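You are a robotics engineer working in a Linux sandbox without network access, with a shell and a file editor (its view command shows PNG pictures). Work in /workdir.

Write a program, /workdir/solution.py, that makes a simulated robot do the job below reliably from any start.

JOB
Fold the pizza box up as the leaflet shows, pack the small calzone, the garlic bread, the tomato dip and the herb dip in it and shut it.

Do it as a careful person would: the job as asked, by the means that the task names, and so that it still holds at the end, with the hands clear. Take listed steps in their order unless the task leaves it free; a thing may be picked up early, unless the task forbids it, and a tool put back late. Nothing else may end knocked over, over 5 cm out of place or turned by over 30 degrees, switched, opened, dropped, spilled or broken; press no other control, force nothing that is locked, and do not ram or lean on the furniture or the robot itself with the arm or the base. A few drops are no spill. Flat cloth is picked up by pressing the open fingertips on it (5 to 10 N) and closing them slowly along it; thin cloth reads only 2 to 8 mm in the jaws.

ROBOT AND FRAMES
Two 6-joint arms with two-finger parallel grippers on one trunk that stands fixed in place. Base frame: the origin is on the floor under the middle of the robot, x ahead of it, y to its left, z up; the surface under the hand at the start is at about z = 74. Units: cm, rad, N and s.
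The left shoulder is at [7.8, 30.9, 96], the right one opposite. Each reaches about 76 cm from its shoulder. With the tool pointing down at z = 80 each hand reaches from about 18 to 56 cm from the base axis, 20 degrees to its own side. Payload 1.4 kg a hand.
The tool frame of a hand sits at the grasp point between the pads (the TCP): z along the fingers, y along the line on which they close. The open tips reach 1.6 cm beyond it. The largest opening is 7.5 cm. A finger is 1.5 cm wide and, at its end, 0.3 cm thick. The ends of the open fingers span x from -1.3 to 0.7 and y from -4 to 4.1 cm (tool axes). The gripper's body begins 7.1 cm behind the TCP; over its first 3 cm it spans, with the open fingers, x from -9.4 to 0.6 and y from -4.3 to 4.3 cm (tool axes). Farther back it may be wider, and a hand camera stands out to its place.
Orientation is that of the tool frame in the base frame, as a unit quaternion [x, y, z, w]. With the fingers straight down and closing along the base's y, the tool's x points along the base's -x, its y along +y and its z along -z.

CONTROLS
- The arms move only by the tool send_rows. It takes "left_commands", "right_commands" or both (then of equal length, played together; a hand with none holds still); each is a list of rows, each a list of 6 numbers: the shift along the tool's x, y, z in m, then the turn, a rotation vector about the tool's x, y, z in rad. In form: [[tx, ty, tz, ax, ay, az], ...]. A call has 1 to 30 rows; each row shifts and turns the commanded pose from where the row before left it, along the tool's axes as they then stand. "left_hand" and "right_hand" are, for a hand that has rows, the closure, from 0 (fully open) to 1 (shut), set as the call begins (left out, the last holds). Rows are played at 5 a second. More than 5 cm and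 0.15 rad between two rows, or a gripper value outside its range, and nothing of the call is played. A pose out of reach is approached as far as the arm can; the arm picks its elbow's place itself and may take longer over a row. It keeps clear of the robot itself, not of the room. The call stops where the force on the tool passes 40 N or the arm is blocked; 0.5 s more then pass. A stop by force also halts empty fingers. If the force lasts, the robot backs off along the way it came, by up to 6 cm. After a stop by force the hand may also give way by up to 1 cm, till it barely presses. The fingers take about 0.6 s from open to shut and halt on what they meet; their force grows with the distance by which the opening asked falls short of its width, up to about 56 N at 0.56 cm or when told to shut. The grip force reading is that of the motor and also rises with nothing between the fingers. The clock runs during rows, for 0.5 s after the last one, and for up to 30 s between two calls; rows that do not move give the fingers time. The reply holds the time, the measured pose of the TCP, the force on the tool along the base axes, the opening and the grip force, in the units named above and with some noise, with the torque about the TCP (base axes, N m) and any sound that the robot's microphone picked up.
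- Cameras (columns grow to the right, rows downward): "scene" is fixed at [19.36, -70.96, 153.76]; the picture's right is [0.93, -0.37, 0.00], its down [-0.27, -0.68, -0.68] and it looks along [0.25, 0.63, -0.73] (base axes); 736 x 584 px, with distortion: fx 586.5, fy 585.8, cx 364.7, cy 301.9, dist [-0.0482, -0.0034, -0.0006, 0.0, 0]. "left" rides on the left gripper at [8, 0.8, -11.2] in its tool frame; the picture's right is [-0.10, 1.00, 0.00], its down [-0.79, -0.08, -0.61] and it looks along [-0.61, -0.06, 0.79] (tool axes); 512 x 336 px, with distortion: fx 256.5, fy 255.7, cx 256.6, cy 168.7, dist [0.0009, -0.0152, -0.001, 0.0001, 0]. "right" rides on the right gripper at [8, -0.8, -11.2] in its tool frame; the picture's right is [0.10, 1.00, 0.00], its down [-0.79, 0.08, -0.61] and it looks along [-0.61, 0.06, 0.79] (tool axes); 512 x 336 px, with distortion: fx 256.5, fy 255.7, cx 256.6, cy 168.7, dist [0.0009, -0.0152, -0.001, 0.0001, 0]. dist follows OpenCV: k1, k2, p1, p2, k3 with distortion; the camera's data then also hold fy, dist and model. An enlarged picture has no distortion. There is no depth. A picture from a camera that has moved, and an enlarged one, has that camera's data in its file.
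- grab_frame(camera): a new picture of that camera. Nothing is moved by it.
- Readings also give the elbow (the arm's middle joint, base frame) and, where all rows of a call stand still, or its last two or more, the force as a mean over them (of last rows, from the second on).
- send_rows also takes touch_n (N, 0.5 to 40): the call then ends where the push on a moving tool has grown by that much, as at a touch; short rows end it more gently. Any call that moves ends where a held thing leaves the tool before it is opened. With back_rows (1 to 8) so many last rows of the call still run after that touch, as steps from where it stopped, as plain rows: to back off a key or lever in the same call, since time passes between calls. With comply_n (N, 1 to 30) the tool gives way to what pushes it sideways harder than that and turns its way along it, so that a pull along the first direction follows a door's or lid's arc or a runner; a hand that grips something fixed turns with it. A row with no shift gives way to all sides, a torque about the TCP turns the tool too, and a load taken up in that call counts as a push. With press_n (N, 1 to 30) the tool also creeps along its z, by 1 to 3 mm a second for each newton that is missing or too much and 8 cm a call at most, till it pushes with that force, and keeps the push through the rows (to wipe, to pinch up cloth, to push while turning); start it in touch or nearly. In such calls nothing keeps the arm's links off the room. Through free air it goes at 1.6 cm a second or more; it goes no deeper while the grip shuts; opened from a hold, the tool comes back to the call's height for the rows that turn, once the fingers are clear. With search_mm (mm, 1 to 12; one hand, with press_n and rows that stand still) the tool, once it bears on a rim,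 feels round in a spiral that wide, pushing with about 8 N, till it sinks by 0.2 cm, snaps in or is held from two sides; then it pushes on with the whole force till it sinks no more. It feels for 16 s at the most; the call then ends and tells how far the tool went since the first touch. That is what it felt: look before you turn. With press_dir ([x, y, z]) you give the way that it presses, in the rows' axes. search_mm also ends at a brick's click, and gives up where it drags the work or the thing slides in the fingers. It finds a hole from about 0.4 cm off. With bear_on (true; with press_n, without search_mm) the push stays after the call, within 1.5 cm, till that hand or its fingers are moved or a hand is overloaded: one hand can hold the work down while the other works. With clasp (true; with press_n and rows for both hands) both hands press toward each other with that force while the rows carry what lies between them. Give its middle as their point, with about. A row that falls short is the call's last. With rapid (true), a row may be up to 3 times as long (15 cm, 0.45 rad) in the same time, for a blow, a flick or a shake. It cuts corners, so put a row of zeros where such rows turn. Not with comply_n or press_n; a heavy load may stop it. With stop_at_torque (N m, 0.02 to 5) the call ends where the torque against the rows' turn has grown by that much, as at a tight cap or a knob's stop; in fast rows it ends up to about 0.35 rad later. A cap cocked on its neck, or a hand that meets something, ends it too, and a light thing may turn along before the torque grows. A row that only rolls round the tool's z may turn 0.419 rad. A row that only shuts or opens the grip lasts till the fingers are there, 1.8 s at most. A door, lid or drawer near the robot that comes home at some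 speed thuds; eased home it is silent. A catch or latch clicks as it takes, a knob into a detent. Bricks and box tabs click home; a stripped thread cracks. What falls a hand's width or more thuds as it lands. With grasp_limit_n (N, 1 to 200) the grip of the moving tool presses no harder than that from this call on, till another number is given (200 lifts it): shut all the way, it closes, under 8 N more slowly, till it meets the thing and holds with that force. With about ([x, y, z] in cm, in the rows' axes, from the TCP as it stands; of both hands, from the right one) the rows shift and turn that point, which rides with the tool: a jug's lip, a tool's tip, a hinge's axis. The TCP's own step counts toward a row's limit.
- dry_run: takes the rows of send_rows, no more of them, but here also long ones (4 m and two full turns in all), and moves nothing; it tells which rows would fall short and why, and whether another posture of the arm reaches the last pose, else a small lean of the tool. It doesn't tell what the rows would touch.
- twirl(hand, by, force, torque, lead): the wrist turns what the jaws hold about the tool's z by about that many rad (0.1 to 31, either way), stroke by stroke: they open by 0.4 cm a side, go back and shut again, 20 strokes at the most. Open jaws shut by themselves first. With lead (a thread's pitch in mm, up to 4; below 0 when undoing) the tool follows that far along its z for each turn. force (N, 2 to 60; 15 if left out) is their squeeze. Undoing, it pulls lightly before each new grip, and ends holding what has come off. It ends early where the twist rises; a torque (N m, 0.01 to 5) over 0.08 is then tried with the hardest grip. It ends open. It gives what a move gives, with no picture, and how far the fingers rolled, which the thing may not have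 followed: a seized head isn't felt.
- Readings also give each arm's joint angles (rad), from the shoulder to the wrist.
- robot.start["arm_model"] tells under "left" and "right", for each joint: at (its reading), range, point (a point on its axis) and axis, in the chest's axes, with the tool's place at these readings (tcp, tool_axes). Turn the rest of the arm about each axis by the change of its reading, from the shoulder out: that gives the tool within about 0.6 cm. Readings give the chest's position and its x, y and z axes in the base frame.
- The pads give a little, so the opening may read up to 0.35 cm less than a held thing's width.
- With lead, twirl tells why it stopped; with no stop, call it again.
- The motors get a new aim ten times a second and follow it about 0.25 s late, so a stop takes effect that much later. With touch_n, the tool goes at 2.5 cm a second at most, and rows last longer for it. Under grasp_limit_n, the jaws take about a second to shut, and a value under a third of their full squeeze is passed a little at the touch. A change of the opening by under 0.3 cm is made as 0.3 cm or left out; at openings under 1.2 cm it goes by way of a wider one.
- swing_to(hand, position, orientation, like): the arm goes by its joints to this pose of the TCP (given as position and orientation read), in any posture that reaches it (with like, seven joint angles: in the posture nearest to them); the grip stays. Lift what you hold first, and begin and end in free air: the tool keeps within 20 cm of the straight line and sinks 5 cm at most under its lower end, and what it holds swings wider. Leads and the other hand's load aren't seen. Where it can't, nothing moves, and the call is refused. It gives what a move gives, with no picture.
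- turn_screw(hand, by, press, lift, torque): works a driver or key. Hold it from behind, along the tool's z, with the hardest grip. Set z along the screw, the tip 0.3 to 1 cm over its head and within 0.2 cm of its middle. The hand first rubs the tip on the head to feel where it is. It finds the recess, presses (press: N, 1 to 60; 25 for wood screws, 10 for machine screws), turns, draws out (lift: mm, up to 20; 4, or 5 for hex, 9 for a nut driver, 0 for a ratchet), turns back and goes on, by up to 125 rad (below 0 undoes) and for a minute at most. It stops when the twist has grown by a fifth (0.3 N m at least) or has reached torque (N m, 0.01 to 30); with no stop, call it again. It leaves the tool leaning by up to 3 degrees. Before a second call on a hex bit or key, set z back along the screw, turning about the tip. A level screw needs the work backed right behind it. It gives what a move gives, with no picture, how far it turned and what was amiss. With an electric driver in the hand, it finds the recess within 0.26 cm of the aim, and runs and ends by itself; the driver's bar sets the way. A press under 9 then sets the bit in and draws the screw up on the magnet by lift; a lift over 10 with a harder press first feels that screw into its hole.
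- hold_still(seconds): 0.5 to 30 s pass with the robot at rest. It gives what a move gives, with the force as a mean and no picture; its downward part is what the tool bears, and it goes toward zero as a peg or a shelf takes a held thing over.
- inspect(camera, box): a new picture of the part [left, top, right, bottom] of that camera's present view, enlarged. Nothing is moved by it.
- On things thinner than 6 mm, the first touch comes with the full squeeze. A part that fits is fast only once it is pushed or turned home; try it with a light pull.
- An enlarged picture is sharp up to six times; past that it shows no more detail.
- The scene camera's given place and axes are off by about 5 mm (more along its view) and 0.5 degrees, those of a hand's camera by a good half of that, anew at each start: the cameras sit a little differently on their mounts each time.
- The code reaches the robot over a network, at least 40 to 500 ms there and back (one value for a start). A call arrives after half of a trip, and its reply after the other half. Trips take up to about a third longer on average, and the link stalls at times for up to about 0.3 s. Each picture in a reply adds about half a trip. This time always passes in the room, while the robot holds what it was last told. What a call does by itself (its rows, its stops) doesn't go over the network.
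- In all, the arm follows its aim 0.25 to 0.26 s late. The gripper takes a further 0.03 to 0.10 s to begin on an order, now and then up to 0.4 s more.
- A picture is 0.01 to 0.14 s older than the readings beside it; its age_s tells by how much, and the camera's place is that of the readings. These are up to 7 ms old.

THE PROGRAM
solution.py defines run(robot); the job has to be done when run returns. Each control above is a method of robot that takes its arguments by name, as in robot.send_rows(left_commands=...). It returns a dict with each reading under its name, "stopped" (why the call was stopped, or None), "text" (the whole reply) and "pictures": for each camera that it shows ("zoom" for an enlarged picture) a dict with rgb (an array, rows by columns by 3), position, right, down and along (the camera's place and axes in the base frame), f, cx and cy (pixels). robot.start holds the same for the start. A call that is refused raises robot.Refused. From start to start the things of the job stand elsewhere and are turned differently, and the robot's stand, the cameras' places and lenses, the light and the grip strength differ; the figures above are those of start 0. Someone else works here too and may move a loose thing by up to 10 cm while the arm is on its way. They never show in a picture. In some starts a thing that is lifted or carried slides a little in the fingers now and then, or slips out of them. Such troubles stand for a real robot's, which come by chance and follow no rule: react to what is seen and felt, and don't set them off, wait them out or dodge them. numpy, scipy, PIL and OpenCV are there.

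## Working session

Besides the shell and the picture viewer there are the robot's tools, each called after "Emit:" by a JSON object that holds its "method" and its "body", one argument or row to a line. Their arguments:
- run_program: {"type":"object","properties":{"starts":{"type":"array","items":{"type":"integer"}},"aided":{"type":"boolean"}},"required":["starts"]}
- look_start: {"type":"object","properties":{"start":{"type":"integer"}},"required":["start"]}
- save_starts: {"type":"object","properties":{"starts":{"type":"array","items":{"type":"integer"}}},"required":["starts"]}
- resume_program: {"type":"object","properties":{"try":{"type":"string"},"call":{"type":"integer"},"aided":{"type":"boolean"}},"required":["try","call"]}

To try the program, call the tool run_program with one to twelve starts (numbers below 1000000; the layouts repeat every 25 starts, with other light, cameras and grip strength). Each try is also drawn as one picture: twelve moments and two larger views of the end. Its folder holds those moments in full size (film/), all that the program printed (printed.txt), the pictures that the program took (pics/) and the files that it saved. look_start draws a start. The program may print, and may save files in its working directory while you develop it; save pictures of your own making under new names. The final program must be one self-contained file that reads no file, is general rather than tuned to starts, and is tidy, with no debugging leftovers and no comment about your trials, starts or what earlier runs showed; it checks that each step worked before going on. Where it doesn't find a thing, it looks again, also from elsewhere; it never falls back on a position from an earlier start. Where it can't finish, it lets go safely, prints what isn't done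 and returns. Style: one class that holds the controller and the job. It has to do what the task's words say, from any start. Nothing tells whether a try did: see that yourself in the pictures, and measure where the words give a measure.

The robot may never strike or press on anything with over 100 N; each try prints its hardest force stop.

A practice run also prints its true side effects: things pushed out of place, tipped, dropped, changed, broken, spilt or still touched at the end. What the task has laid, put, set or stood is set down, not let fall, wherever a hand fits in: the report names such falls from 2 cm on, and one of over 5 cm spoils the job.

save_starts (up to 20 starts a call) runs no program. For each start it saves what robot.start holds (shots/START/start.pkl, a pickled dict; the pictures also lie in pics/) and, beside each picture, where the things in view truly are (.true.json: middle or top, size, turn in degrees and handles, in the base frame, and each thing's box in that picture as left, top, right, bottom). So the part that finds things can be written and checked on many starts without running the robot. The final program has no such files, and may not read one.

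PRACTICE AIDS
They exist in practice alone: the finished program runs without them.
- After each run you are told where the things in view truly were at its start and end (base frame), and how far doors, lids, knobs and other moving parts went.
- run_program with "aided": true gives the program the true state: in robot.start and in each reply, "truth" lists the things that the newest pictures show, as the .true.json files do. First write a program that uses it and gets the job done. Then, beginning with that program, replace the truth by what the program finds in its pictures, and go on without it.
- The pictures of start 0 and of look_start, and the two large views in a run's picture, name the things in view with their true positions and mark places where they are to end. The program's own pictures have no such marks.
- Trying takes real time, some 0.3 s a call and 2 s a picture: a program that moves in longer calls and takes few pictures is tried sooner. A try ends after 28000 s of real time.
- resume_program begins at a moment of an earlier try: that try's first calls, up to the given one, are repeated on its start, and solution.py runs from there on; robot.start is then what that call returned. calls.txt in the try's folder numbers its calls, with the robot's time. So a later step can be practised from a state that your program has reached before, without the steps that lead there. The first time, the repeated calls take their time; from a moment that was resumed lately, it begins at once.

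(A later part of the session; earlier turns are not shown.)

```bash
cd /workdir && wc -l src/*.py dev/*.py
```

```text
   381 src/a_geom.py
   310 src/b_vision.py
   347 src/c_motion.py
   244 src/d_looking.py
   197 src/e_ways.py
   623 src/f_steps.py
   225 dev/base.py
    75 dev/base0.py
     6 dev/begin.py
     8 dev/build.py
    24 dev/cal0.py
    16 dev/cal1.py
     2 dev/cal_0.py
    30 dev/cam.py
    83 dev/dev.py
    39 dev/dry.py
    25 dev/e1.py
    30 dev/e2.py
    75 dev/fit0.py
     7 dev/keys.py
    12 dev/lay.py
     6 dev/lays.py
    24 dev/map1.py
    19 dev/map2.py
    15 dev/mont.py
     4 dev/off.py
   228 dev/old_steps.py
   255 dev/old_steps2.py
    16 dev/probe.py
     5 dev/t.py
    23 dev/vis.py
    24 dev/x1.py
   142 dev/x10.py
    29 dev/x2.py
    36 dev/x3.py
    25 dev/x4.py
    28 dev/x5.py
    54 dev/x6.py
    19 dev/x7.py
    31 dev/x8.py
   163 dev/x9.py
    11 dev/y1.py
  3916 total
```

```bash
cd /workdir && cat src/a_geom.py
```

```text
"""Folds the pizza box, packs it and shuts it. Lengths in cm, angles in degrees, joints in rad."""
import contextlib
import functools
import itertools
import re
from types import SimpleNamespace

import cv2
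import numpy as np
from scipy.optimize import least_squares
from scipy.sparse.csgraph import dijkstra
from scipy.spatial.distance import cdist
from scipy.spatial.transform import Rotation

HANDS = ('left', 'right')
OTHER = {'left': 'right', 'right': 'left'}
TABLE = 74.0
EX, EY, UP = np.eye(3)


# ---------------------------------------------------------------- poses (4 x 4 matrices)

def vec(*values):
    return np.array(values, float)


def unit(v):
    return v / np.linalg.norm(v, axis=-1, keepdims=True)


def cos(degrees):
    return np.cos(np.radians(degrees))


def sin(degrees):
    return np.sin(np.radians(degrees))


def shift(*offset):
    pose = np.eye(4)
    pose[:3, 3] = np.ravel(offset)
    return pose


def spin(rotvec, about=(0, 0, 0)):
    """The turn by one or many rotation vectors (rad) about a point."""
    pose = np.tile(np.eye(4), np.shape(rotvec)[:-1] + (1, 1))
    pose[..., :3, :3] = Rotation.from_rotvec(rotvec).as_matrix()
    pose[..., :3, 3] = about - pose[..., :3, :3] @ about
    return pose


def turn(axis, degrees, about=(0, 0, 0)):
    return spin(np.radians(degrees) * axis, about)


def rotvec_of(pose):
    return Rotation.from_matrix(pose[..., :3, :3]).as_rotvec()


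def apply(pose, points):
    return np.asarray(points) @ pose[:3, :3].T + pose[:3, 3]


def on_table(x, y, yaw=0.0):
    return shift(x, y, TABLE) @ turn(UP, yaw)


def table_grid(low, high, cell):
    return np.dstack(np.meshgrid(*map(np.arange, low, high, (cell, cell)), TABLE, indexing='ij'))


def yaw_of(pose):
    return np.degrees(np.arctan2(pose[1, 0], pose[0, 0]))


def difference(a, b):
    """Shift and rotation vector, in the base axes, that lead from pose a to pose b."""
    return np.concatenate([b[..., :3, 3] - a[..., :3, 3], rotvec_of(b @ np.linalg.inv(a))], -1)


def nudge(pose, step):
    return shift(step[:3]) @ spin(step[3:], pose[:3, 3]) @ pose


# ---------------------------------------------------------------- the arms

JOINTS = [0, 1, 3, 4, 5, 6]  # the third of the seven readings is no joint
STIFFNESS = vec(80, 80, 80, 10, 10, 10) * 100  # N cm per rad
FRICTION = vec(6.5, 30, 19, 20.5, 17, 13) / 1000  # how far a moving joint trails its aim
DRAG = vec(0, 0, 0, .4, .4, .4)  # by how many rows a joint lags behind the first three
# The usual shift and tilt of each joint and of the camera's mount, and the sag of joints 2 to 5.
FLAWS = np.r_[np.repeat([.6, .008] + [.15, .006] * 5 + [.3, .006], 3), .003, .003, .015, .015]
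PLAY = np.diag(np.repeat([.05, .0025], 3) ** 2)  # the variance that such flaws do not explain
EYE = vec(8, 0, -11.2)  # a hand's camera in the tool frame
SIGHT = unit(vec(-.38, 0, .92))  # its line of sight to where the fingers are not in the way
TIP = 1.6  # the fingertips lie this far beyond the TCP
OPEN = 7.5
# The hand as balls in the tool frame: x, z, radius for a finger; x, y, z, radius for the rest.
FINGER_BALLS = vec(
    (0, 1.3, .3), (0, .5, .35), (-1.2, .5, .35), (0, -.5, .4), (-1.2, -.5, .4), (-2.4, -.5, .4),
    (-.1, -1.8, .65), (-1.8, -1.8, .65), (-3.5, -1.8, .65),
    (-.3, -3.2, .95), (-2.2, -3.2, .95), (-4, -3.2, .95), (-5.7, -3.5, .95),
    (-.5, -5, 1.4), (-2.5, -5, 1.4), (-4.5, -5, 1.4), (-6.7, -4.7, 1.4), (-8.8, -4.8, 1.4))
PALM_BALLS = vec(
    *[(x, y, -7.5, 1.7) for x in (-8, -5.6, -3.2, -.8) for y in (-3, 0, 3)],
    *[(-4.4, 0, z, 3.1) for z in (-10.5, -13.5, -16.5)], (-8.3, 0, -10.5, 2),
    (1, 0, -11.7, 1), (3.3, 0, -11.7, 1), (5.6, 0, -11.7, 1), (8.6, 0, -11.7, 2.4))


def arm_from(model, chest):
    """The geometry of an arm from its entry in arm_model."""
    arm = SimpleNamespace(at=np.array(model['at'])[JOINTS], tool=shift(model['tcp'] + chest))
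    arm.low, arm.high = np.array(model['range'])[JOINTS].T
    point = arm.point = np.array(model['point'])[JOINTS] + chest
    axis = arm.axis = unit(np.array(model['axis'])[JOINTS])
    arm.tool[:3, :3] = Rotation.from_matrix(np.transpose(model['tool_axes'])).as_matrix()
    wrist = point[4] + axis[4] * ((point[5] - point[4]) @ axis[4])
    arm.wrist = apply(np.linalg.inv(arm.tool), wrist)
    set_flaws(arm, np.zeros(len(FLAWS)))
    fore = apply(spin(axis[2] * .24), unit(point[3] - point[2]))
    out = unit(point[4] - wrist)
    rods = [(1, point[1], point[2], 4.3, 7),
            (1, point[2] - 1.5 * axis[2], point[2] + 1.5 * axis[2], 5, 2),
            (2, point[3] - 21 * fore, point[3] - 18 * fore, 5, 2),
            (2, point[3] - 15 * fore, point[3], 3.8, 6),
            (2, point[3] - 1.5 * axis[2], point[3] + 1.5 * axis[2], 3.9, 2),
            (3, wrist + 4.5 * out, wrist + 7.5 * out, 3.8, 2),
            (3, (point[3] + point[4]) / 2, point[4], 3.8, 1)]
    arm.ball_link = [link for link, _, _, _, count in rods for _ in range(count)]
    arm.balls = vec(*[(*p, r) for _, a, b, r, count in rods for p in np.linspace(a, b, count)])
    arm.load = np.zeros((0, 4))
    return arm


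def set_flaws(arm, shares):
    """Sets how the real arm differs from its model, in shares of the usual flaws."""
    joints, mount, arm.sag = np.split(shares * FLAWS, (36, 42))
    arm.mount = nudge(shift(EYE), mount) @ shift(-EYE)
    arm.flaws = [shift(offset) @ spin(tilt + 4 * axis * (axis @ tilt), point)
                 for (offset, tilt), axis, point in zip(joints.reshape(6, 2, 3), arm.axis, arm.point)]


def links(arm, q, flawed=False):
    """For each row of joint angles, how the six links have moved from the model's posture."""
    q = np.atleast_2d(q)
    pose, poses = np.eye(4), []
    for i in range(6):
        if flawed:
            pose = pose @ arm.flaws[i]
        pose = pose @ spin(np.outer(q[:, i] - arm.at[i], arm.axis[i]), arm.point[i])
        poses.append(pose)
    return np.stack(poses, 1)


def joint_lines(arm, q):
    """Points and axes of the joints, and the pose of the tool."""
    moved = links(arm, q)
    points = np.einsum('nkij,kj->nki', moved[..., :3, :3], arm.point) + moved[..., :3, 3]
    return points, np.einsum('nkij,kj->nki', moved[..., :3, :3], arm.axis), moved[:, 5] @ arm.tool


def jacobian(arm, q, at=(0, 0, 0)):
    points, axes, tool = joint_lines(arm, q)
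    place = tool[:, :3, :3] @ at + tool[:, :3, 3]
    return np.concatenate([np.cross(axes, place[:, None] - points), axes], -1).swapaxes(1, 2)


def weight_torques(arm, q):
    """The torque of the arm's own weight on joints 2 to 5 (N m)."""
    points, axes, tool = joint_lines(arm, q)
    hand = (2 * points[:, 5:] + tool[:, None, :3, 3]) / 3
    middles = np.concatenate([(points[:, 1:5] + points[:, 2:6]) / 2, hand], 1)
    masses = np.triu(np.ones((4, 5))) * vec(1.3, 1, .45, .4, .7)
    levers = masses @ middles - masses.sum(1)[:, None] * points[:, 1:5]
    return .098 * np.sum(np.cross(levers, -UP) * axes[:, 1:5], -1)


def read_pose(arm, q):
    """The tool's pose as the robot reckons it."""
    return links(arm, q)[:, 5] @ arm.tool


def true_pose(arm, q):
    """The tool's pose with the flaws that the cameras have shown."""
    q = np.array(q, ndmin=2)
    q[:, 1:5] += weight_torques(arm, q) * arm.sag
    return links(arm, q, flawed=True)[:, 5] @ arm.tool


def solve(arm, poses):
    """Joint angles of the flawless arm for tool poses, and the reach that is left over."""
    poses = np.concatenate([[arm.tool], np.reshape(poses, (-1, 4, 4))])
    x, y, z = poses[:, :3, 0], poses[:, :3, 1], poses[:, :3, 2]
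    wrist = poses[:, :3, :3] @ arm.wrist + poses[:, :3, 3] - arm.point[0]
    outward = unit(wrist * (1, 1, 0))
    across = np.cross(UP, outward)
    fifth = unit(np.cross(z, across))

    def flat(v, ahead=outward):
        return np.sum(v * ahead, -1) + 1j * v[..., 2]

    shoulder, elbow, fourth = flat(arm.point[1:4] - arm.point[0], outward[0])
    pitch = flat(fifth) / flat(fifth)[0]
    span = flat(wrist) + (fourth - flat(wrist)[0]) * pitch - shoulder
    upper, fore, length = abs(elbow - shoulder), abs(fourth - elbow), abs(span)
    rise = np.angle(span) + np.arccos(
        np.clip((upper ** 2 + length ** 2 - fore ** 2) / (2 * upper * length), -1, 1))
    slope = np.angle(span - upper * np.exp(1j * rise))
    q = np.stack([
        np.arctan2(outward[:, 1], outward[:, 0]) * arm.axis[0, 2],
        -rise, rise - slope, slope - np.angle(pitch),
        np.arcsin(np.sum(z * across, 1)) * np.sign(arm.axis[4] @ fifth[0]),
        np.arctan2(np.sum(fifth * y, 1), -np.sum(fifth * x, 1)) * np.sign(arm.axis[5] @ z[0])], 1)
    return q[1:] - q[0] + arm.at, (upper + fore - length)[1:]


def solve_true(arm, poses):
    """Joint readings at which the real arm has its tool at these poses."""
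    poses = np.reshape(poses, (-1, 4, 4))
    q = solve(arm, poses)[0]
    weight = vec(1, 1, 1, 15, 15, 15)[:, None]
    for _ in range(6):
        miss = difference(true_pose(arm, q), poses)[..., None] * weight
        slope = (jacobian(arm, q) * weight).swapaxes(1, 2)
        step = np.linalg.solve(slope @ slope.swapaxes(1, 2) + .5 * np.eye(6), slope @ miss)
        q = np.clip(q + step[..., 0].clip(-.2, .2), arm.low + .01, arm.high - .01)
    if abs(miss).max() > 1:
        raise RuntimeError('a pose is out of reach')
    return q


def balls(arm, q, width):
    """The arm as balls: their middles for each posture, their radii and the room each likes."""
    x, z, radius = FINGER_BALLS.T
    fingers = [np.c_[x, side * (width / 2 + .8 * radius), z, radius] for side in (1, -1)]
    hand = np.vstack([PALM_BALLS, *fingers, arm.load])
    middles = np.vstack([arm.balls[:, :3], apply(arm.tool, hand[:, :3])])
    moved = links(arm, q)[:, arm.ball_link + [5] * len(hand)]
    behind = np.r_[np.full(len(arm.balls), 99), TIP - hand[:, 2]]
    behind[len(behind) - len(arm.load):] = 99
    return SimpleNamespace(
        middle=np.einsum('nkij,kj->nki', moved[..., :3, :3], middles) + moved[..., :3, 3],
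        radius=np.r_[arm.balls[:, 3], hand[:, 3]], room=(behind / 4).clip(.5, 3), at_tip=behind < TIP)


def block(pose, low, high):
    """An obstacle: a cuboid between two corners, given in the frame of a pose."""
    return np.linalg.inv(pose @ shift(np.add(low, high) / 2)), np.subtract(high, low) / 2


def block_distance(solid, points):
    beyond = np.abs(apply(solid[0], points)) - solid[1]
    return np.sqrt(np.square(np.maximum(beyond, 0)).sum(-1))


def finger_pose(point, tilt=0.0, lean=0.0, roll=0.0, width=0.0):
    """A tool pointing down with the tip of its -y finger at a point, closing along y.

    tilt swings the fingertips toward +y, lean toward -x, and roll turns the hand round them.
    """
    axes = np.eye(4)
    axes[:3, :3] = Rotation.from_euler('XYZ', (tilt, lean + 180, -roll), degrees=True).as_matrix()
    return shift(point + width / 2 * vec(0, cos(tilt), sin(tilt)) - TIP * axes[:3, 2]) @ axes


UPRIGHT_FINGERS = [finger_pose(1.9 * UP, *angles) for angles in itertools.product(
    range(-30, 31, 15), range(-30, 31, 15), range(0, 360, 30))]


# ---------------------------------------------------------------- the box

CARD = .27


def box_panels():
    """The flat blank: origin in the middle of the base, y toward the lid, z up."""
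    panels = {}

    def add(name, parent, pivot, outward, corners):
        corners = np.c_[corners, np.full(len(corners), CARD / 2)]
        pivot, outward = vec(*pivot, CARD / 2), vec(*outward, 0)
        hinge = shift(pivot)
        hinge[:3, :2] = np.transpose([np.cross(UP, outward), -outward])
        panels[name] = SimpleNamespace(parent=parent, hinge=hinge, corners=corners,
                                       length=((corners - pivot) @ outward).max())

    def both(*half):
        return list(half) + [(-x, y) for x, y in reversed(half)]

    add('base', None, (0, 0), (0, -1), both((9.65, -10.18), (9.65, 10.17)))
    add('front', 'base', (0, -10.18), (0, -1), both((9.8, -15.05), (9.8, -10.18)))
    add('top', 'front', (0, -15.05), (0, -1), both((9.36, -15.75), (9.4, -15.05)))
    add('inner', 'top', (0, -15.75), (0, -1), both(
        (3.55, -20.4), (3.75, -20.7), (6.85, -20.7), (7.08, -20.4), (9.05, -20.4), (9.36, -15.75)))
    add('back', 'base', (0, 10.17), (0, 1), both((9.68, 10.17), (9.68, 15.04)))
    add('lid', 'back', (0, 15.04), (0, 1), both((9.27, 15.04), (9.27, 34.36)))
    add('flap', 'lid', (0, 34.36), (0, 1), both((8.72, 34.36), (7.55, 38.57)))
    for name, s in (('left', -1), ('right', 1)):
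        side, flip = name + ' side', vec(s, 1)
        add(side, 'base', (9.65 * s, 0), (s, 0),
            flip * [(9.65, -9.82), (14.52, -9.82), (14.52, 9.82), (9.65, 9.82)])
        add(name + ' front ear', side, (12.17 * s, -9.82), (0, -1), flip * [
            (9.98, -15.77), (13.25, -15.77), (14.35, -13.75), (14.35, -9.82), (9.98, -9.82)])
        add(name + ' back ear', side, (12.17 * s, 9.82), (0, 1), flip * [
            (9.98, 9.82), (14.35, 9.82), (14.35, 13.5), (13.28, 15.53), (9.98, 15.53)])
        add(name + ' wing', 'lid', (9.2 * s, 26.3), (s, 0), flip * [
            (9.2, 15.75), (10.1, 16.05), (10.95, 16.7), (11.7, 17.6), (12.4, 18.7), (13.3, 20.35),
            (13.3, 32.25), (9.2, 33.75)])
    return panels


PANELS = box_panels()


def panel_poses(box, folds):
    """For each panel, the pose that takes the flat blank's coordinates to where it stands."""
    poses = {None: box}
    for name, panel in PANELS.items():
        crease = turn(panel.hinge[:3, 0], -folds.get(name, 0), panel.hinge[:3, 3])
        poses[name] = poses[panel.parent] @ crease
    return poses


def polar(along, angle, radius):
    """A point of a panel folded by an angle, in the frame of its hinge (y points inward)."""
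    return vec(along, -radius * cos(angle), radius * sin(angle))


FRONT = ('front', 'top', 'inner', 'left front ear', 'right front ear')
LID = ('back', 'lid', 'flap', 'left wing', 'right wing')
# Rolling the inner wall in: y and z of the inner fingertip, tilt, opening, and force in y and z.
HOOK = ((-10, 10, 25, 5.5, 0, 0), (-9.3, 4.3, 25, 5.5, 0, 0), (-5.9, 5.7, 25, 5.5, 0, 0),
        (-3, 7.8, 22, 5.5, 1.5, .5), (0, 8.5, 20, 5.5, 2, 0), (2, 8.3, 20, 5.5, 2.5, -.5),
        (3.3, 7.1, 20, 5.5, 2, -2), (3.7, 5.2, 20, 5.5, 1.5, -3), (3.7, 4.2, 14, 4.2, 2, -3),
        (3.2, 3.1, 7, 3.4, 2, -3), (2.3, 2.2, 0, 2.4, 2, -2), (1.2, 1.8, 0, 1.3, 2, 0))
TUCK = ((-4.5, 12, 20, 5.5, 0, 0), (-4, 8.2, 20, 5.5, 0, 0), (-2.7, 8.2, 20, 5.5, 1, 0),
        (.8, 8.2, 20, 5.5, 2, -.5), (3.3, 6.8, 15, 5.5, 3, -1.5), (4, 5.1, 10, 5.5, 1.6, -4),
        (3.8, 2.9, 5, 5.5, .7, -6), (3.7, 2.4, 3, 4.2, .7, -5), (3.1, 1.6, 0, 3.3, .7, -4),
        (2.2, 1, 0, 2.3, 1, -2), (.4, 1, 0, 0, 0, 0))
# Swinging the lid over: the angles of back wall and lid, how far from the flap's crease the
# fingertip pushes, its tilt, the opening and the force.
SWING = ((24, 30, 4.5, 60, 0, 1), (38, 36, 9, 58, 0, 1), (52, 42, 13, 52, 0, 2),
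         (72, 42, 14.5, 45, 0, 3), (86, 40, 14.5, 40, 0, 3), (88, 40, 14, 28, 0, 3),
         (90, 42, 14, 28, 6.3, 3), (90, 54, 14, 32, 6.3, 3), (90, 64, 14, 36, 6.3, 3),
         (90, 78, 14, 26, 6.3, 3))


def flap_crease(back, lid):
    return panel_poses(np.eye(4), {'back': back, 'lid': lid})['lid'] @ PANELS['flap'].hinge


# ---------------------------------------------------------------- what goes into it

def oval(length, width, start=0, end=360):
    angles = np.linspace(start, end, 25)
    return np.c_[length / 2 * cos(angles), width / 2 * sin(angles), 0 * angles]


def dip(place, likeness):
    return SimpleNamespace(
        size=vec(4.8, 4.8, 2.9), outline=np.vstack([oval(4.7, 4.7), oval(3.9, 3.9)]), seen_at=2.9,
        yaws=[0], squeeze=6.5, place=place, likeness=likeness)


# An item is known by an outline, at a height, with a likeness in log(red/green) and log(green/blue).
ITEMS = {
    'calzone': SimpleNamespace(
        size=vec(10.4, 5.4, 3), outline=oval(8.8, 8.8, 0, 180) - 2.3 * EY, seen_at=2,
        yaws=range(0, 360, 4), squeeze=4.5, place=(-4, 2.8),
        likeness=lambda red, yellow: ramp(red, .26, .36) * ramp(yellow, .2, .3)),
    'garlic bread': SimpleNamespace(
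        size=vec(10.4, 4.5, 2.4), outline=oval(10.6, 4.6), seen_at=1.5,
        yaws=range(0, 180, 4), squeeze=4.5, place=(4, 2.8),
        likeness=lambda red, yellow: ramp(yellow - red, .14, .22) * ramp(red, 0, .06)),
    'tomato dip': dip((-4.5, -5.4), lambda red, yellow: ramp(red - yellow, .1, .4)),
    'herb dip': dip((4.5, -5.4), lambda red, yellow: ramp(-red, 0, .2))}
BOARD = SimpleNamespace(
    size=vec(27, 11.5, 1), outline=vec((-1, -1, 0), (1, -1, 0), (1, 1, 0), (-1, 1, 0)) * (13.5, 5.75, 0),
    seen_at=1, yaws=range(0, 180, 3), likeness=lambda red, yellow: ramp(red + yellow, .2, .42))
```

```bash
cd /workdir && cat src/c_motion.py
```

```text
# ---------------------------------------------------------------- the controller and the job

ROBOT_BODY = [block(np.eye(4), (-10, -46, 83), (18.2, 46, 89.5)),
              block(np.eye(4), (-8, -8, 0), (8, 8, 84)),
              block(np.eye(4), (-8, -4, 88), (3, 4, 160))]
TABLE_TOP = block(np.eye(4), (-200, -200, 0), (200, 200, TABLE))
TOO_TIGHT = .75  # 0 is ample room or play, 1 is a touch or a joint at its end


def option(poses, width=0.0, cost=0.0, **notes):
    """One way for a hand to do a step."""
    return SimpleNamespace(poses=np.array(poses), width=width, cost=cost, **notes)


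def tightness_cost(tightness):
    return 6 * np.maximum(tightness, 0) ** 2 + 30 * (tightness > TOO_TIGHT)


def crowding(a, b):
    """How tight it gets between two arms, over all their postures."""
    gaps = cdist(a.middle.reshape(-1, 3), b.middle.reshape(-1, 3))
    gaps = gaps.reshape(len(a.middle), -1, len(b.middle), len(b.radius)).min((0, 2))
    return 1 - (gaps - a.radius[:, None] - b.radius).min() / 4


class Job:
    def __init__(self, robot):
        self.robot = robot
        self.reading = robot.start
        self.cameras = {name: camera_of(picture) for name, picture in robot.start['pictures'].items()}
        self.arms = {}
        chest = np.array(robot.start['chest position'])
        for hand in HANDS:
            arm = self.arms[hand] = arm_from(robot.start['arm_model'][hand], chest)
            arm.goal = self.joints(hand)
            arm.command = read_pose(arm, arm.goal)[0]
            arm.parked = solve(arm, self.rest_pose(hand))[0]
            arm.camera = np.linalg.inv(arm.command) @ self.cameras[hand].pose
            arm.lead, arm.trim, arm.force, arm.width = np.zeros(6), np.zeros(6), np.zeros(3), OPEN
        self.casts = dict.fromkeys(self.cameras, 0)
        self.scene_flaw = np.eye(4)
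        self.box = None
        self.folds = dict.fromkeys(CREASES, 0.0)
        self.things, self.places = {}, {}
        self.bare_table, self.table_edge = None, None
        self.front_hand, self.rear_hand, self.near, self.far = None, None, None, None
        self.holder, self.held_at = None, None
        self.clicks = 0
        self.random = np.random.default_rng(0)

    # ------------------------------------------------------------ moving

    def joints(self, hand):
        return np.array(self.reading[hand + '_joint angles'])[JOINTS]

    def pose(self, hand):
        return true_pose(self.arms[hand], self.joints(hand))[0]

    def goal(self, hand):
        return true_pose(self.arms[hand], self.arms[hand].goal)[0]

    def call(self, control, **arguments):
        reply = getattr(self.robot, control)(**arguments)
        if 'left_position' in reply:
            self.reading = reply
        self.clicks += str(reply.get('heard')).count('click')
        return reply

    def send(self, aims, **settings):
        """Sends the arms through these joint aims, with the fingers at their set widths."""
        count = np.arange(max(map(len, aims.values())))
        aims = {hand: rows.take(count, 0, mode='clip') for hand, rows in aims.items()}
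        poses = {hand: np.concatenate([[arm.command], read_pose(
            arm, np.clip(aims[hand], arm.low + .003, arm.high - .003))])
            for hand, arm in self.arms.items() if hand in aims}
        steps = {hand: np.linalg.inv(p[:-1]) @ p[1:] for hand, p in poses.items()}
        parts = np.max([np.maximum(np.linalg.norm(s[:, :3, 3], axis=1) / 4.9,
                                   np.linalg.norm(rotvec_of(s), axis=1) / .148)
                        for s in steps.values()], 0).astype(int) + 1
        rows = {hand: [np.r_[apply(spin(-w * k / n), step[:3, 3]) / 100, w] / n
                       for step, w, n in zip(s, rotvec_of(s), parts) for k in range(n)]
                for hand, s in steps.items()}
        for first in range(0, parts.sum(), 30):
            batch = {hand + '_commands': np.array(r[first:first + 30]).tolist()
                     for hand, r in rows.items()}
            if 'fall short' in self.call('dry_run', **batch)['text']:
                self.break_off(aims, 'a move is out of reach')
            grips = {hand + '_hand': 1 - self.arms[hand].width / OPEN for hand in aims}
            reply = self.call('send_rows', **batch, **grips, **settings)
            for hand, arm in self.arms.items():
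                for row in rows.get(hand, [])[first:first + 30]:
                    arm.command = arm.command @ shift(100 * row[:3]) @ spin(row[3:])
                if reply['stopped'] or hand + ' hand out of reach' in reply['text']:
                    arm.command = read_pose(arm, self.joints(hand))[0]
            slip = re.search(r'row (\d+).*left the tool', reply['stopped'] or '')
            if slip:
                played = np.searchsorted(parts.cumsum(), first + int(slip[1]))
                return self.send({hand: aims[hand][played:] if hand in aims else self.staying(hand)
                                  for hand in HANDS}, **settings)
            if reply['stopped']:
                self.break_off(HANDS, 'a move was stopped')

    def break_off(self, hands, why):
        """After a move that was not played out, goes on from where the arms are."""
        for hand in hands:
            arm = self.arms[hand]
            arm.goal, arm.lead, arm.force = self.joints(hand), np.zeros(6), np.zeros(3)
        raise RuntimeError(why)

    def aims(self, hand, goals, forces):
        """Joint aims that lead the goals by the joints' friction and by the force to be given."""
        arm = self.arms[hand]
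        if abs(goals[-1] - arm.goal).max() > .01:
            goals, forces = [*goals, goals[-1], goals[-1]], [*forces, forces[-1], forces[-1]]
        aims = []
        for goal in goals:
            step, arm.goal = goal - arm.goal, goal
            arm.lead = np.clip(arm.lead + step * FRICTION / .002, -FRICTION, FRICTION)
            arm.trim = arm.trim * np.exp(-abs(step) / .05) * (arm.trim * arm.lead > 0)
            aims.append(goal + arm.lead + arm.trim + DRAG * step)
        arm.force = forces[-1]
        levers = jacobian(arm, goals, TIP * UP)[:, :3]
        return aims + np.einsum('nij,ni->nj', levers, forces) / STIFFNESS

    def staying(self, hand, rows=1):
        arm = self.arms[hand]
        return self.aims(hand, [arm.goal] * rows, [arm.force] * rows)

    def follow(self, hand, poses, force=None, width=None, pace=1.5, **settings):
        """Moves on straight lines through poses, pushing with one force or with one at each."""
        arm = self.arms[hand]
        poses = np.concatenate([[self.goal(hand)], np.reshape(poses, (-1, 4, 4))])
        forces = np.tile(arm.force, (len(poses), 1))
        if force is not None:
            forces[1:] = force
        if width is not None:
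            arm.width = width
        way, pushes = [], []
        for k, step in enumerate(difference(poses[:-1], poses[1:])):
            change = forces[k + 1] - forces[k]
            size = max(np.linalg.norm(step * (1, 1, 1, 14, 14, 14)) / pace, abs(change).max() / 6)
            for share in np.linspace(0, 1, int(size) + 2)[1:]:
                way.append(nudge(poses[k], step * share))
                pushes.append(forces[k] + change * share)
        self.send({hand: self.aims(hand, solve_true(arm, way), pushes)}, **settings)

    def together(self, ways):
        """Moves both hands in step, each through its own row of poses."""
        self.send({hand: self.aims(hand, solve_true(self.arms[hand], poses), np.zeros((len(poses), 3)))
                   for hand, poses in ways.items()})

    def push(self, hand, force):
        self.follow(hand, self.goal(hand), force)

    def grip(self, hand, width, rows=2, **settings):
        """Sets the opening and returns what it comes to."""
        self.arms[hand].width = width
        self.send({hand: self.staying(hand, rows)}, **settings)
        return self.reading[hand + '_grip_width']

    def pinch(self, hand, squeeze=200, rows=3):
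        """Shuts the hand with at most that force, and returns the width of what it holds."""
        return self.grip(hand, 0, rows, grasp_limit_n=squeeze)

    def release(self, hand, width=OPEN):
        """Lets the arm go slack where it is, so that it does not jump, and opens the hand."""
        arm = self.arms[hand]
        arm.goal, arm.lead, arm.force = self.joints(hand), np.zeros(6), np.zeros(3)
        self.grip(hand, arm.width, rows=1)
        self.grip(hand, width, grasp_limit_n=200)

    def back_off(self, hand, distance):
        self.follow(hand, self.goal(hand) @ shift(0, 0, -distance), 0)

    def settle(self, hand, within=.15):
        """Works the joints that friction holds off their goals closer to them."""
        arm = self.arms[hand]
        levers = jacobian(arm, arm.goal)[0, :3]
        for _ in range(4):
            miss = arm.goal - self.joints(hand)
            if np.linalg.norm(levers @ miss) < within:
                break
            matters = abs(miss) * np.linalg.norm(levers, axis=0).clip(10) > within / 2
            led = np.sign(miss) * arm.lead > .8 * FRICTION
            arm.trim = arm.trim + matters * led * .9 * miss.clip(-.025, .025)
            arm.lead = np.where(matters & ~led, .85 * np.sign(miss) * FRICTION, arm.lead)
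            self.grip(hand, arm.width, rows=1)

    # ------------------------------------------------------------ planning

    def solids(self, without=(), box=None, **folds):
        """All that the arms have to keep clear of."""
        named = dict(self.things)
        if self.box is not None:
            poses = panel_poses(self.box if box is None else box, {**self.folds, **folds})
            for name, panel in PANELS.items():
                named[name] = block(poses[name], panel.corners.min(0) - CARD / 2 * UP,
                                    panel.corners.max(0) + CARD / 2 * UP)
        return [TABLE_TOP] + [solid for name, solid in named.items() if name not in without]

    def gaps(self, hand, q, width, solids):
        """The arm's balls in some postures, their gaps to the solids, and the joints' play."""
        arm = self.arms[hand]
        body = balls(arm, q, width)
        gap = np.min([block_distance(solid, body.middle) for solid in solids], 0)
        for solid in ROBOT_BODY:
            gap[:, 5:] = np.minimum(gap[:, 5:], block_distance(solid, body.middle[:, 5:]))
        return body, gap - body.radius, np.minimum(q - arm.low, arm.high - q).min(1)

    def rate(self, hand, options, solids, frame=np.eye(4)):
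        """The options, given in a frame, that the hand can carry out: the cheapest first."""
        arm = self.arms[hand]

        def reach(poses, margin):
            q, spare = solve(arm, poses)
            q, spare = q.reshape(len(poses), -1, 6), spare.reshape(len(poses), -1).min(1)
            return q, spare, (spare > 8 * margin) & ((q > arm.low + margin) & (q < arm.high - margin)).all((1, 2))

        if not options:
            return []
        poses = frame @ np.array([way.poses for way in options])
        q, _, fits = reach(poses, 0)
        if not fits.any():
            return []
        options, poses, q = list(itertools.compress(options, fits)), poses[fits], q[fits].reshape(-1, 6)
        body, gaps, play = self.gaps(hand, q, options[0].width, solids)
        tight = np.maximum((1 - gaps / body.room)[:, ~body.at_tip].max(1), 1 - play / .4)
        q, spare, fits = reach(poses @ np.linalg.inv(true_pose(arm, q)).reshape(poses.shape) @ poses, .06)
        tight = np.maximum(tight.reshape(len(poses), -1).max(1), .8 - spare / 5)
        rated = []
        for k, middle in enumerate(np.split(body.middle, len(poses))):
            if fits[k] and tight[k] <= TOO_TIGHT:
                way = SimpleNamespace(**vars(options[k]), hand=hand, q=q[k])
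                way.poses, way.cost = poses[k], way.cost + tightness_cost(tight[k])
                way.body = SimpleNamespace(middle=middle, radius=body.radius)
                rated.append(way)
        return sorted(rated, key=lambda way: way.cost)

    @staticmethod
    def best_beside(ways, body):
        """The best of the rated ways, and its cost, with the other arm where body says."""
        cost, best = np.inf, None
        for way in ways:
            if way.cost >= cost:
                break
            total = way.cost + tightness_cost(crowding(way.body, body))
            if total < cost:
                cost, best = total, way
        return cost, best

    def best(self, hand, options, without=(), alone=False, frame=None):
        """The best of the options, given in the frame of the box, beside the other arm or alone."""
        ways = self.rate(hand, options, self.solids(without), self.box if frame is None else frame)
        other = self.arms[OTHER[hand]]
        cost, way = self.best_beside(ways, balls(other, other.parked if alone else other.goal, other.width))
        if cost > 25:
            raise RuntimeError('the %s hand cannot get at its work' % hand)
        way.cost = cost
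        return way

    def best_pair(self, holds, works):
        """The cost and the two ways that go best together."""
        best = np.inf, None, None
        for work in works[::len(works) // 3 + 1] if holds else []:
            for _ in range(2):
                hold = self.best_beside(holds, work.body)[1]
                cost, work = self.best_beside(works, hold.body)
            if cost + hold.cost < best[0]:
                best = cost + hold.cost, hold, work
            if best[0] < holds[0].cost + works[0].cost + .5:
                break
        return best

    @staticmethod
    def best_chain(stages):
        """One rated pose from each stage, so that the joints move little: the cost and the poses."""
        if not all(stages):
            return np.inf, None
        costs, chains, last = np.zeros(1), [[]], None
        for ways in stages:
            q = np.array([way.q[0] for way in ways])
            moves = np.zeros((1, len(q))) if last is None else cdist(last, q, 'sqeuclidean')
            total = costs[:, None] + 2 * moves + 4 * moves ** 2 + [way.cost for way in ways]
            chains = [chains[k] + [way.poses[0]] for k, way in zip(total.argmin(0), ways)]
            costs, last = total.min(0), q
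        return costs.min() / len(stages), np.array(chains[costs.argmin()])

    def body(self, hand):
        arm = self.arms[hand]
        return balls(arm, solve(arm, self.pose(hand))[0], self.reading[hand + '_grip_width'])

    def travel(self, hand, pose, width=None, without=()):
        """Takes the hand to a pose on a way that keeps clear of everything."""
        arm = self.arms[hand]
        widest = max(arm.width, width or 0)
        solids, other = self.solids(without), self.body(OTHER[hand])

        def tightness(q):
            body, gaps, play = self.gaps(hand, q, widest, solids)
            apart = (cdist(body.middle.reshape(-1, 3), other.middle[0]) - other.radius).min(1)
            gaps = np.minimum(gaps, apart.reshape(gaps.shape) - body.radius)
            return 1 - np.minimum(gaps.min(1) / 4, play / .3)

        def line(a, b, step):
            return np.linspace(a, b, int(abs(b - a).max() / step) + 2)[1:]

        if arm.force.any():
            self.push(hand, 0)
        ends = np.array([self.goal(hand), pose])
        lifted = [shift(0, 0, z) @ ends for z in (0, 4, 9, 15)]
        nodes = solve(arm, np.concatenate(lifted + [[self.rest_pose(hand)]]))[0]
        nodes[2:] = nodes[2:].clip(arm.low + .25, arm.high - .25)
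        at_ends = tightness(nodes[:2])
        for spread, allowed in ((.2, .3), (.35, .55), (.5, .8)):
            seeds = nodes[self.random.integers(0, 9, (2, 60))]
            share = self.random.random((60, 1))
            extra = seeds[0] * share + seeds[1] * (1 - share) + self.random.normal(0, spread, (60, 6))
            nodes = np.vstack([nodes, extra[tightness(extra) < allowed]])
            weighted = nodes * (2, 2, 1.5, 1, 1, .5)
            lengths = cdist(weighted, weighted) + .05
            for _ in range(150):
                distance, before = dijkstra(lengths, indices=1, return_predecessors=True)
                if np.isinf(distance[0]):
                    break
                k, goals = 0, []
                while k != 1:
                    q = line(nodes[k], nodes[before[k]], .015)
                    near_end = (at_ends + .05 - cdist(q, nodes[:2])).max(1)
                    if np.any(tightness(q) > np.maximum(allowed, near_end)):
                        lengths[k, before[k]] = lengths[before[k], k] = np.inf
                        break
                    goals.extend(line(nodes[k], nodes[before[k]], .11))
                    k = before[k]
                else:
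                    arm.width = arm.width if width is None else width
                    goals = solve_true(arm, read_pose(arm, goals))
                    return self.send({hand: self.aims(hand, goals, np.zeros((len(goals), 3)))})
        raise RuntimeError('the %s hand finds no way' % hand)

    def rest_pose(self, hand):
        y = self.arms[hand].point[0, 1]
        return shift(29, 1.25 * y, TABLE + 19) @ turn(UP, -35 * np.sign(y)) @ finger_pose(0, lean=-10)

    def rest(self, hand):
        if np.linalg.norm(difference(self.goal(hand), self.rest_pose(hand))) > 1:
            self.travel(hand, self.rest_pose(hand))
```

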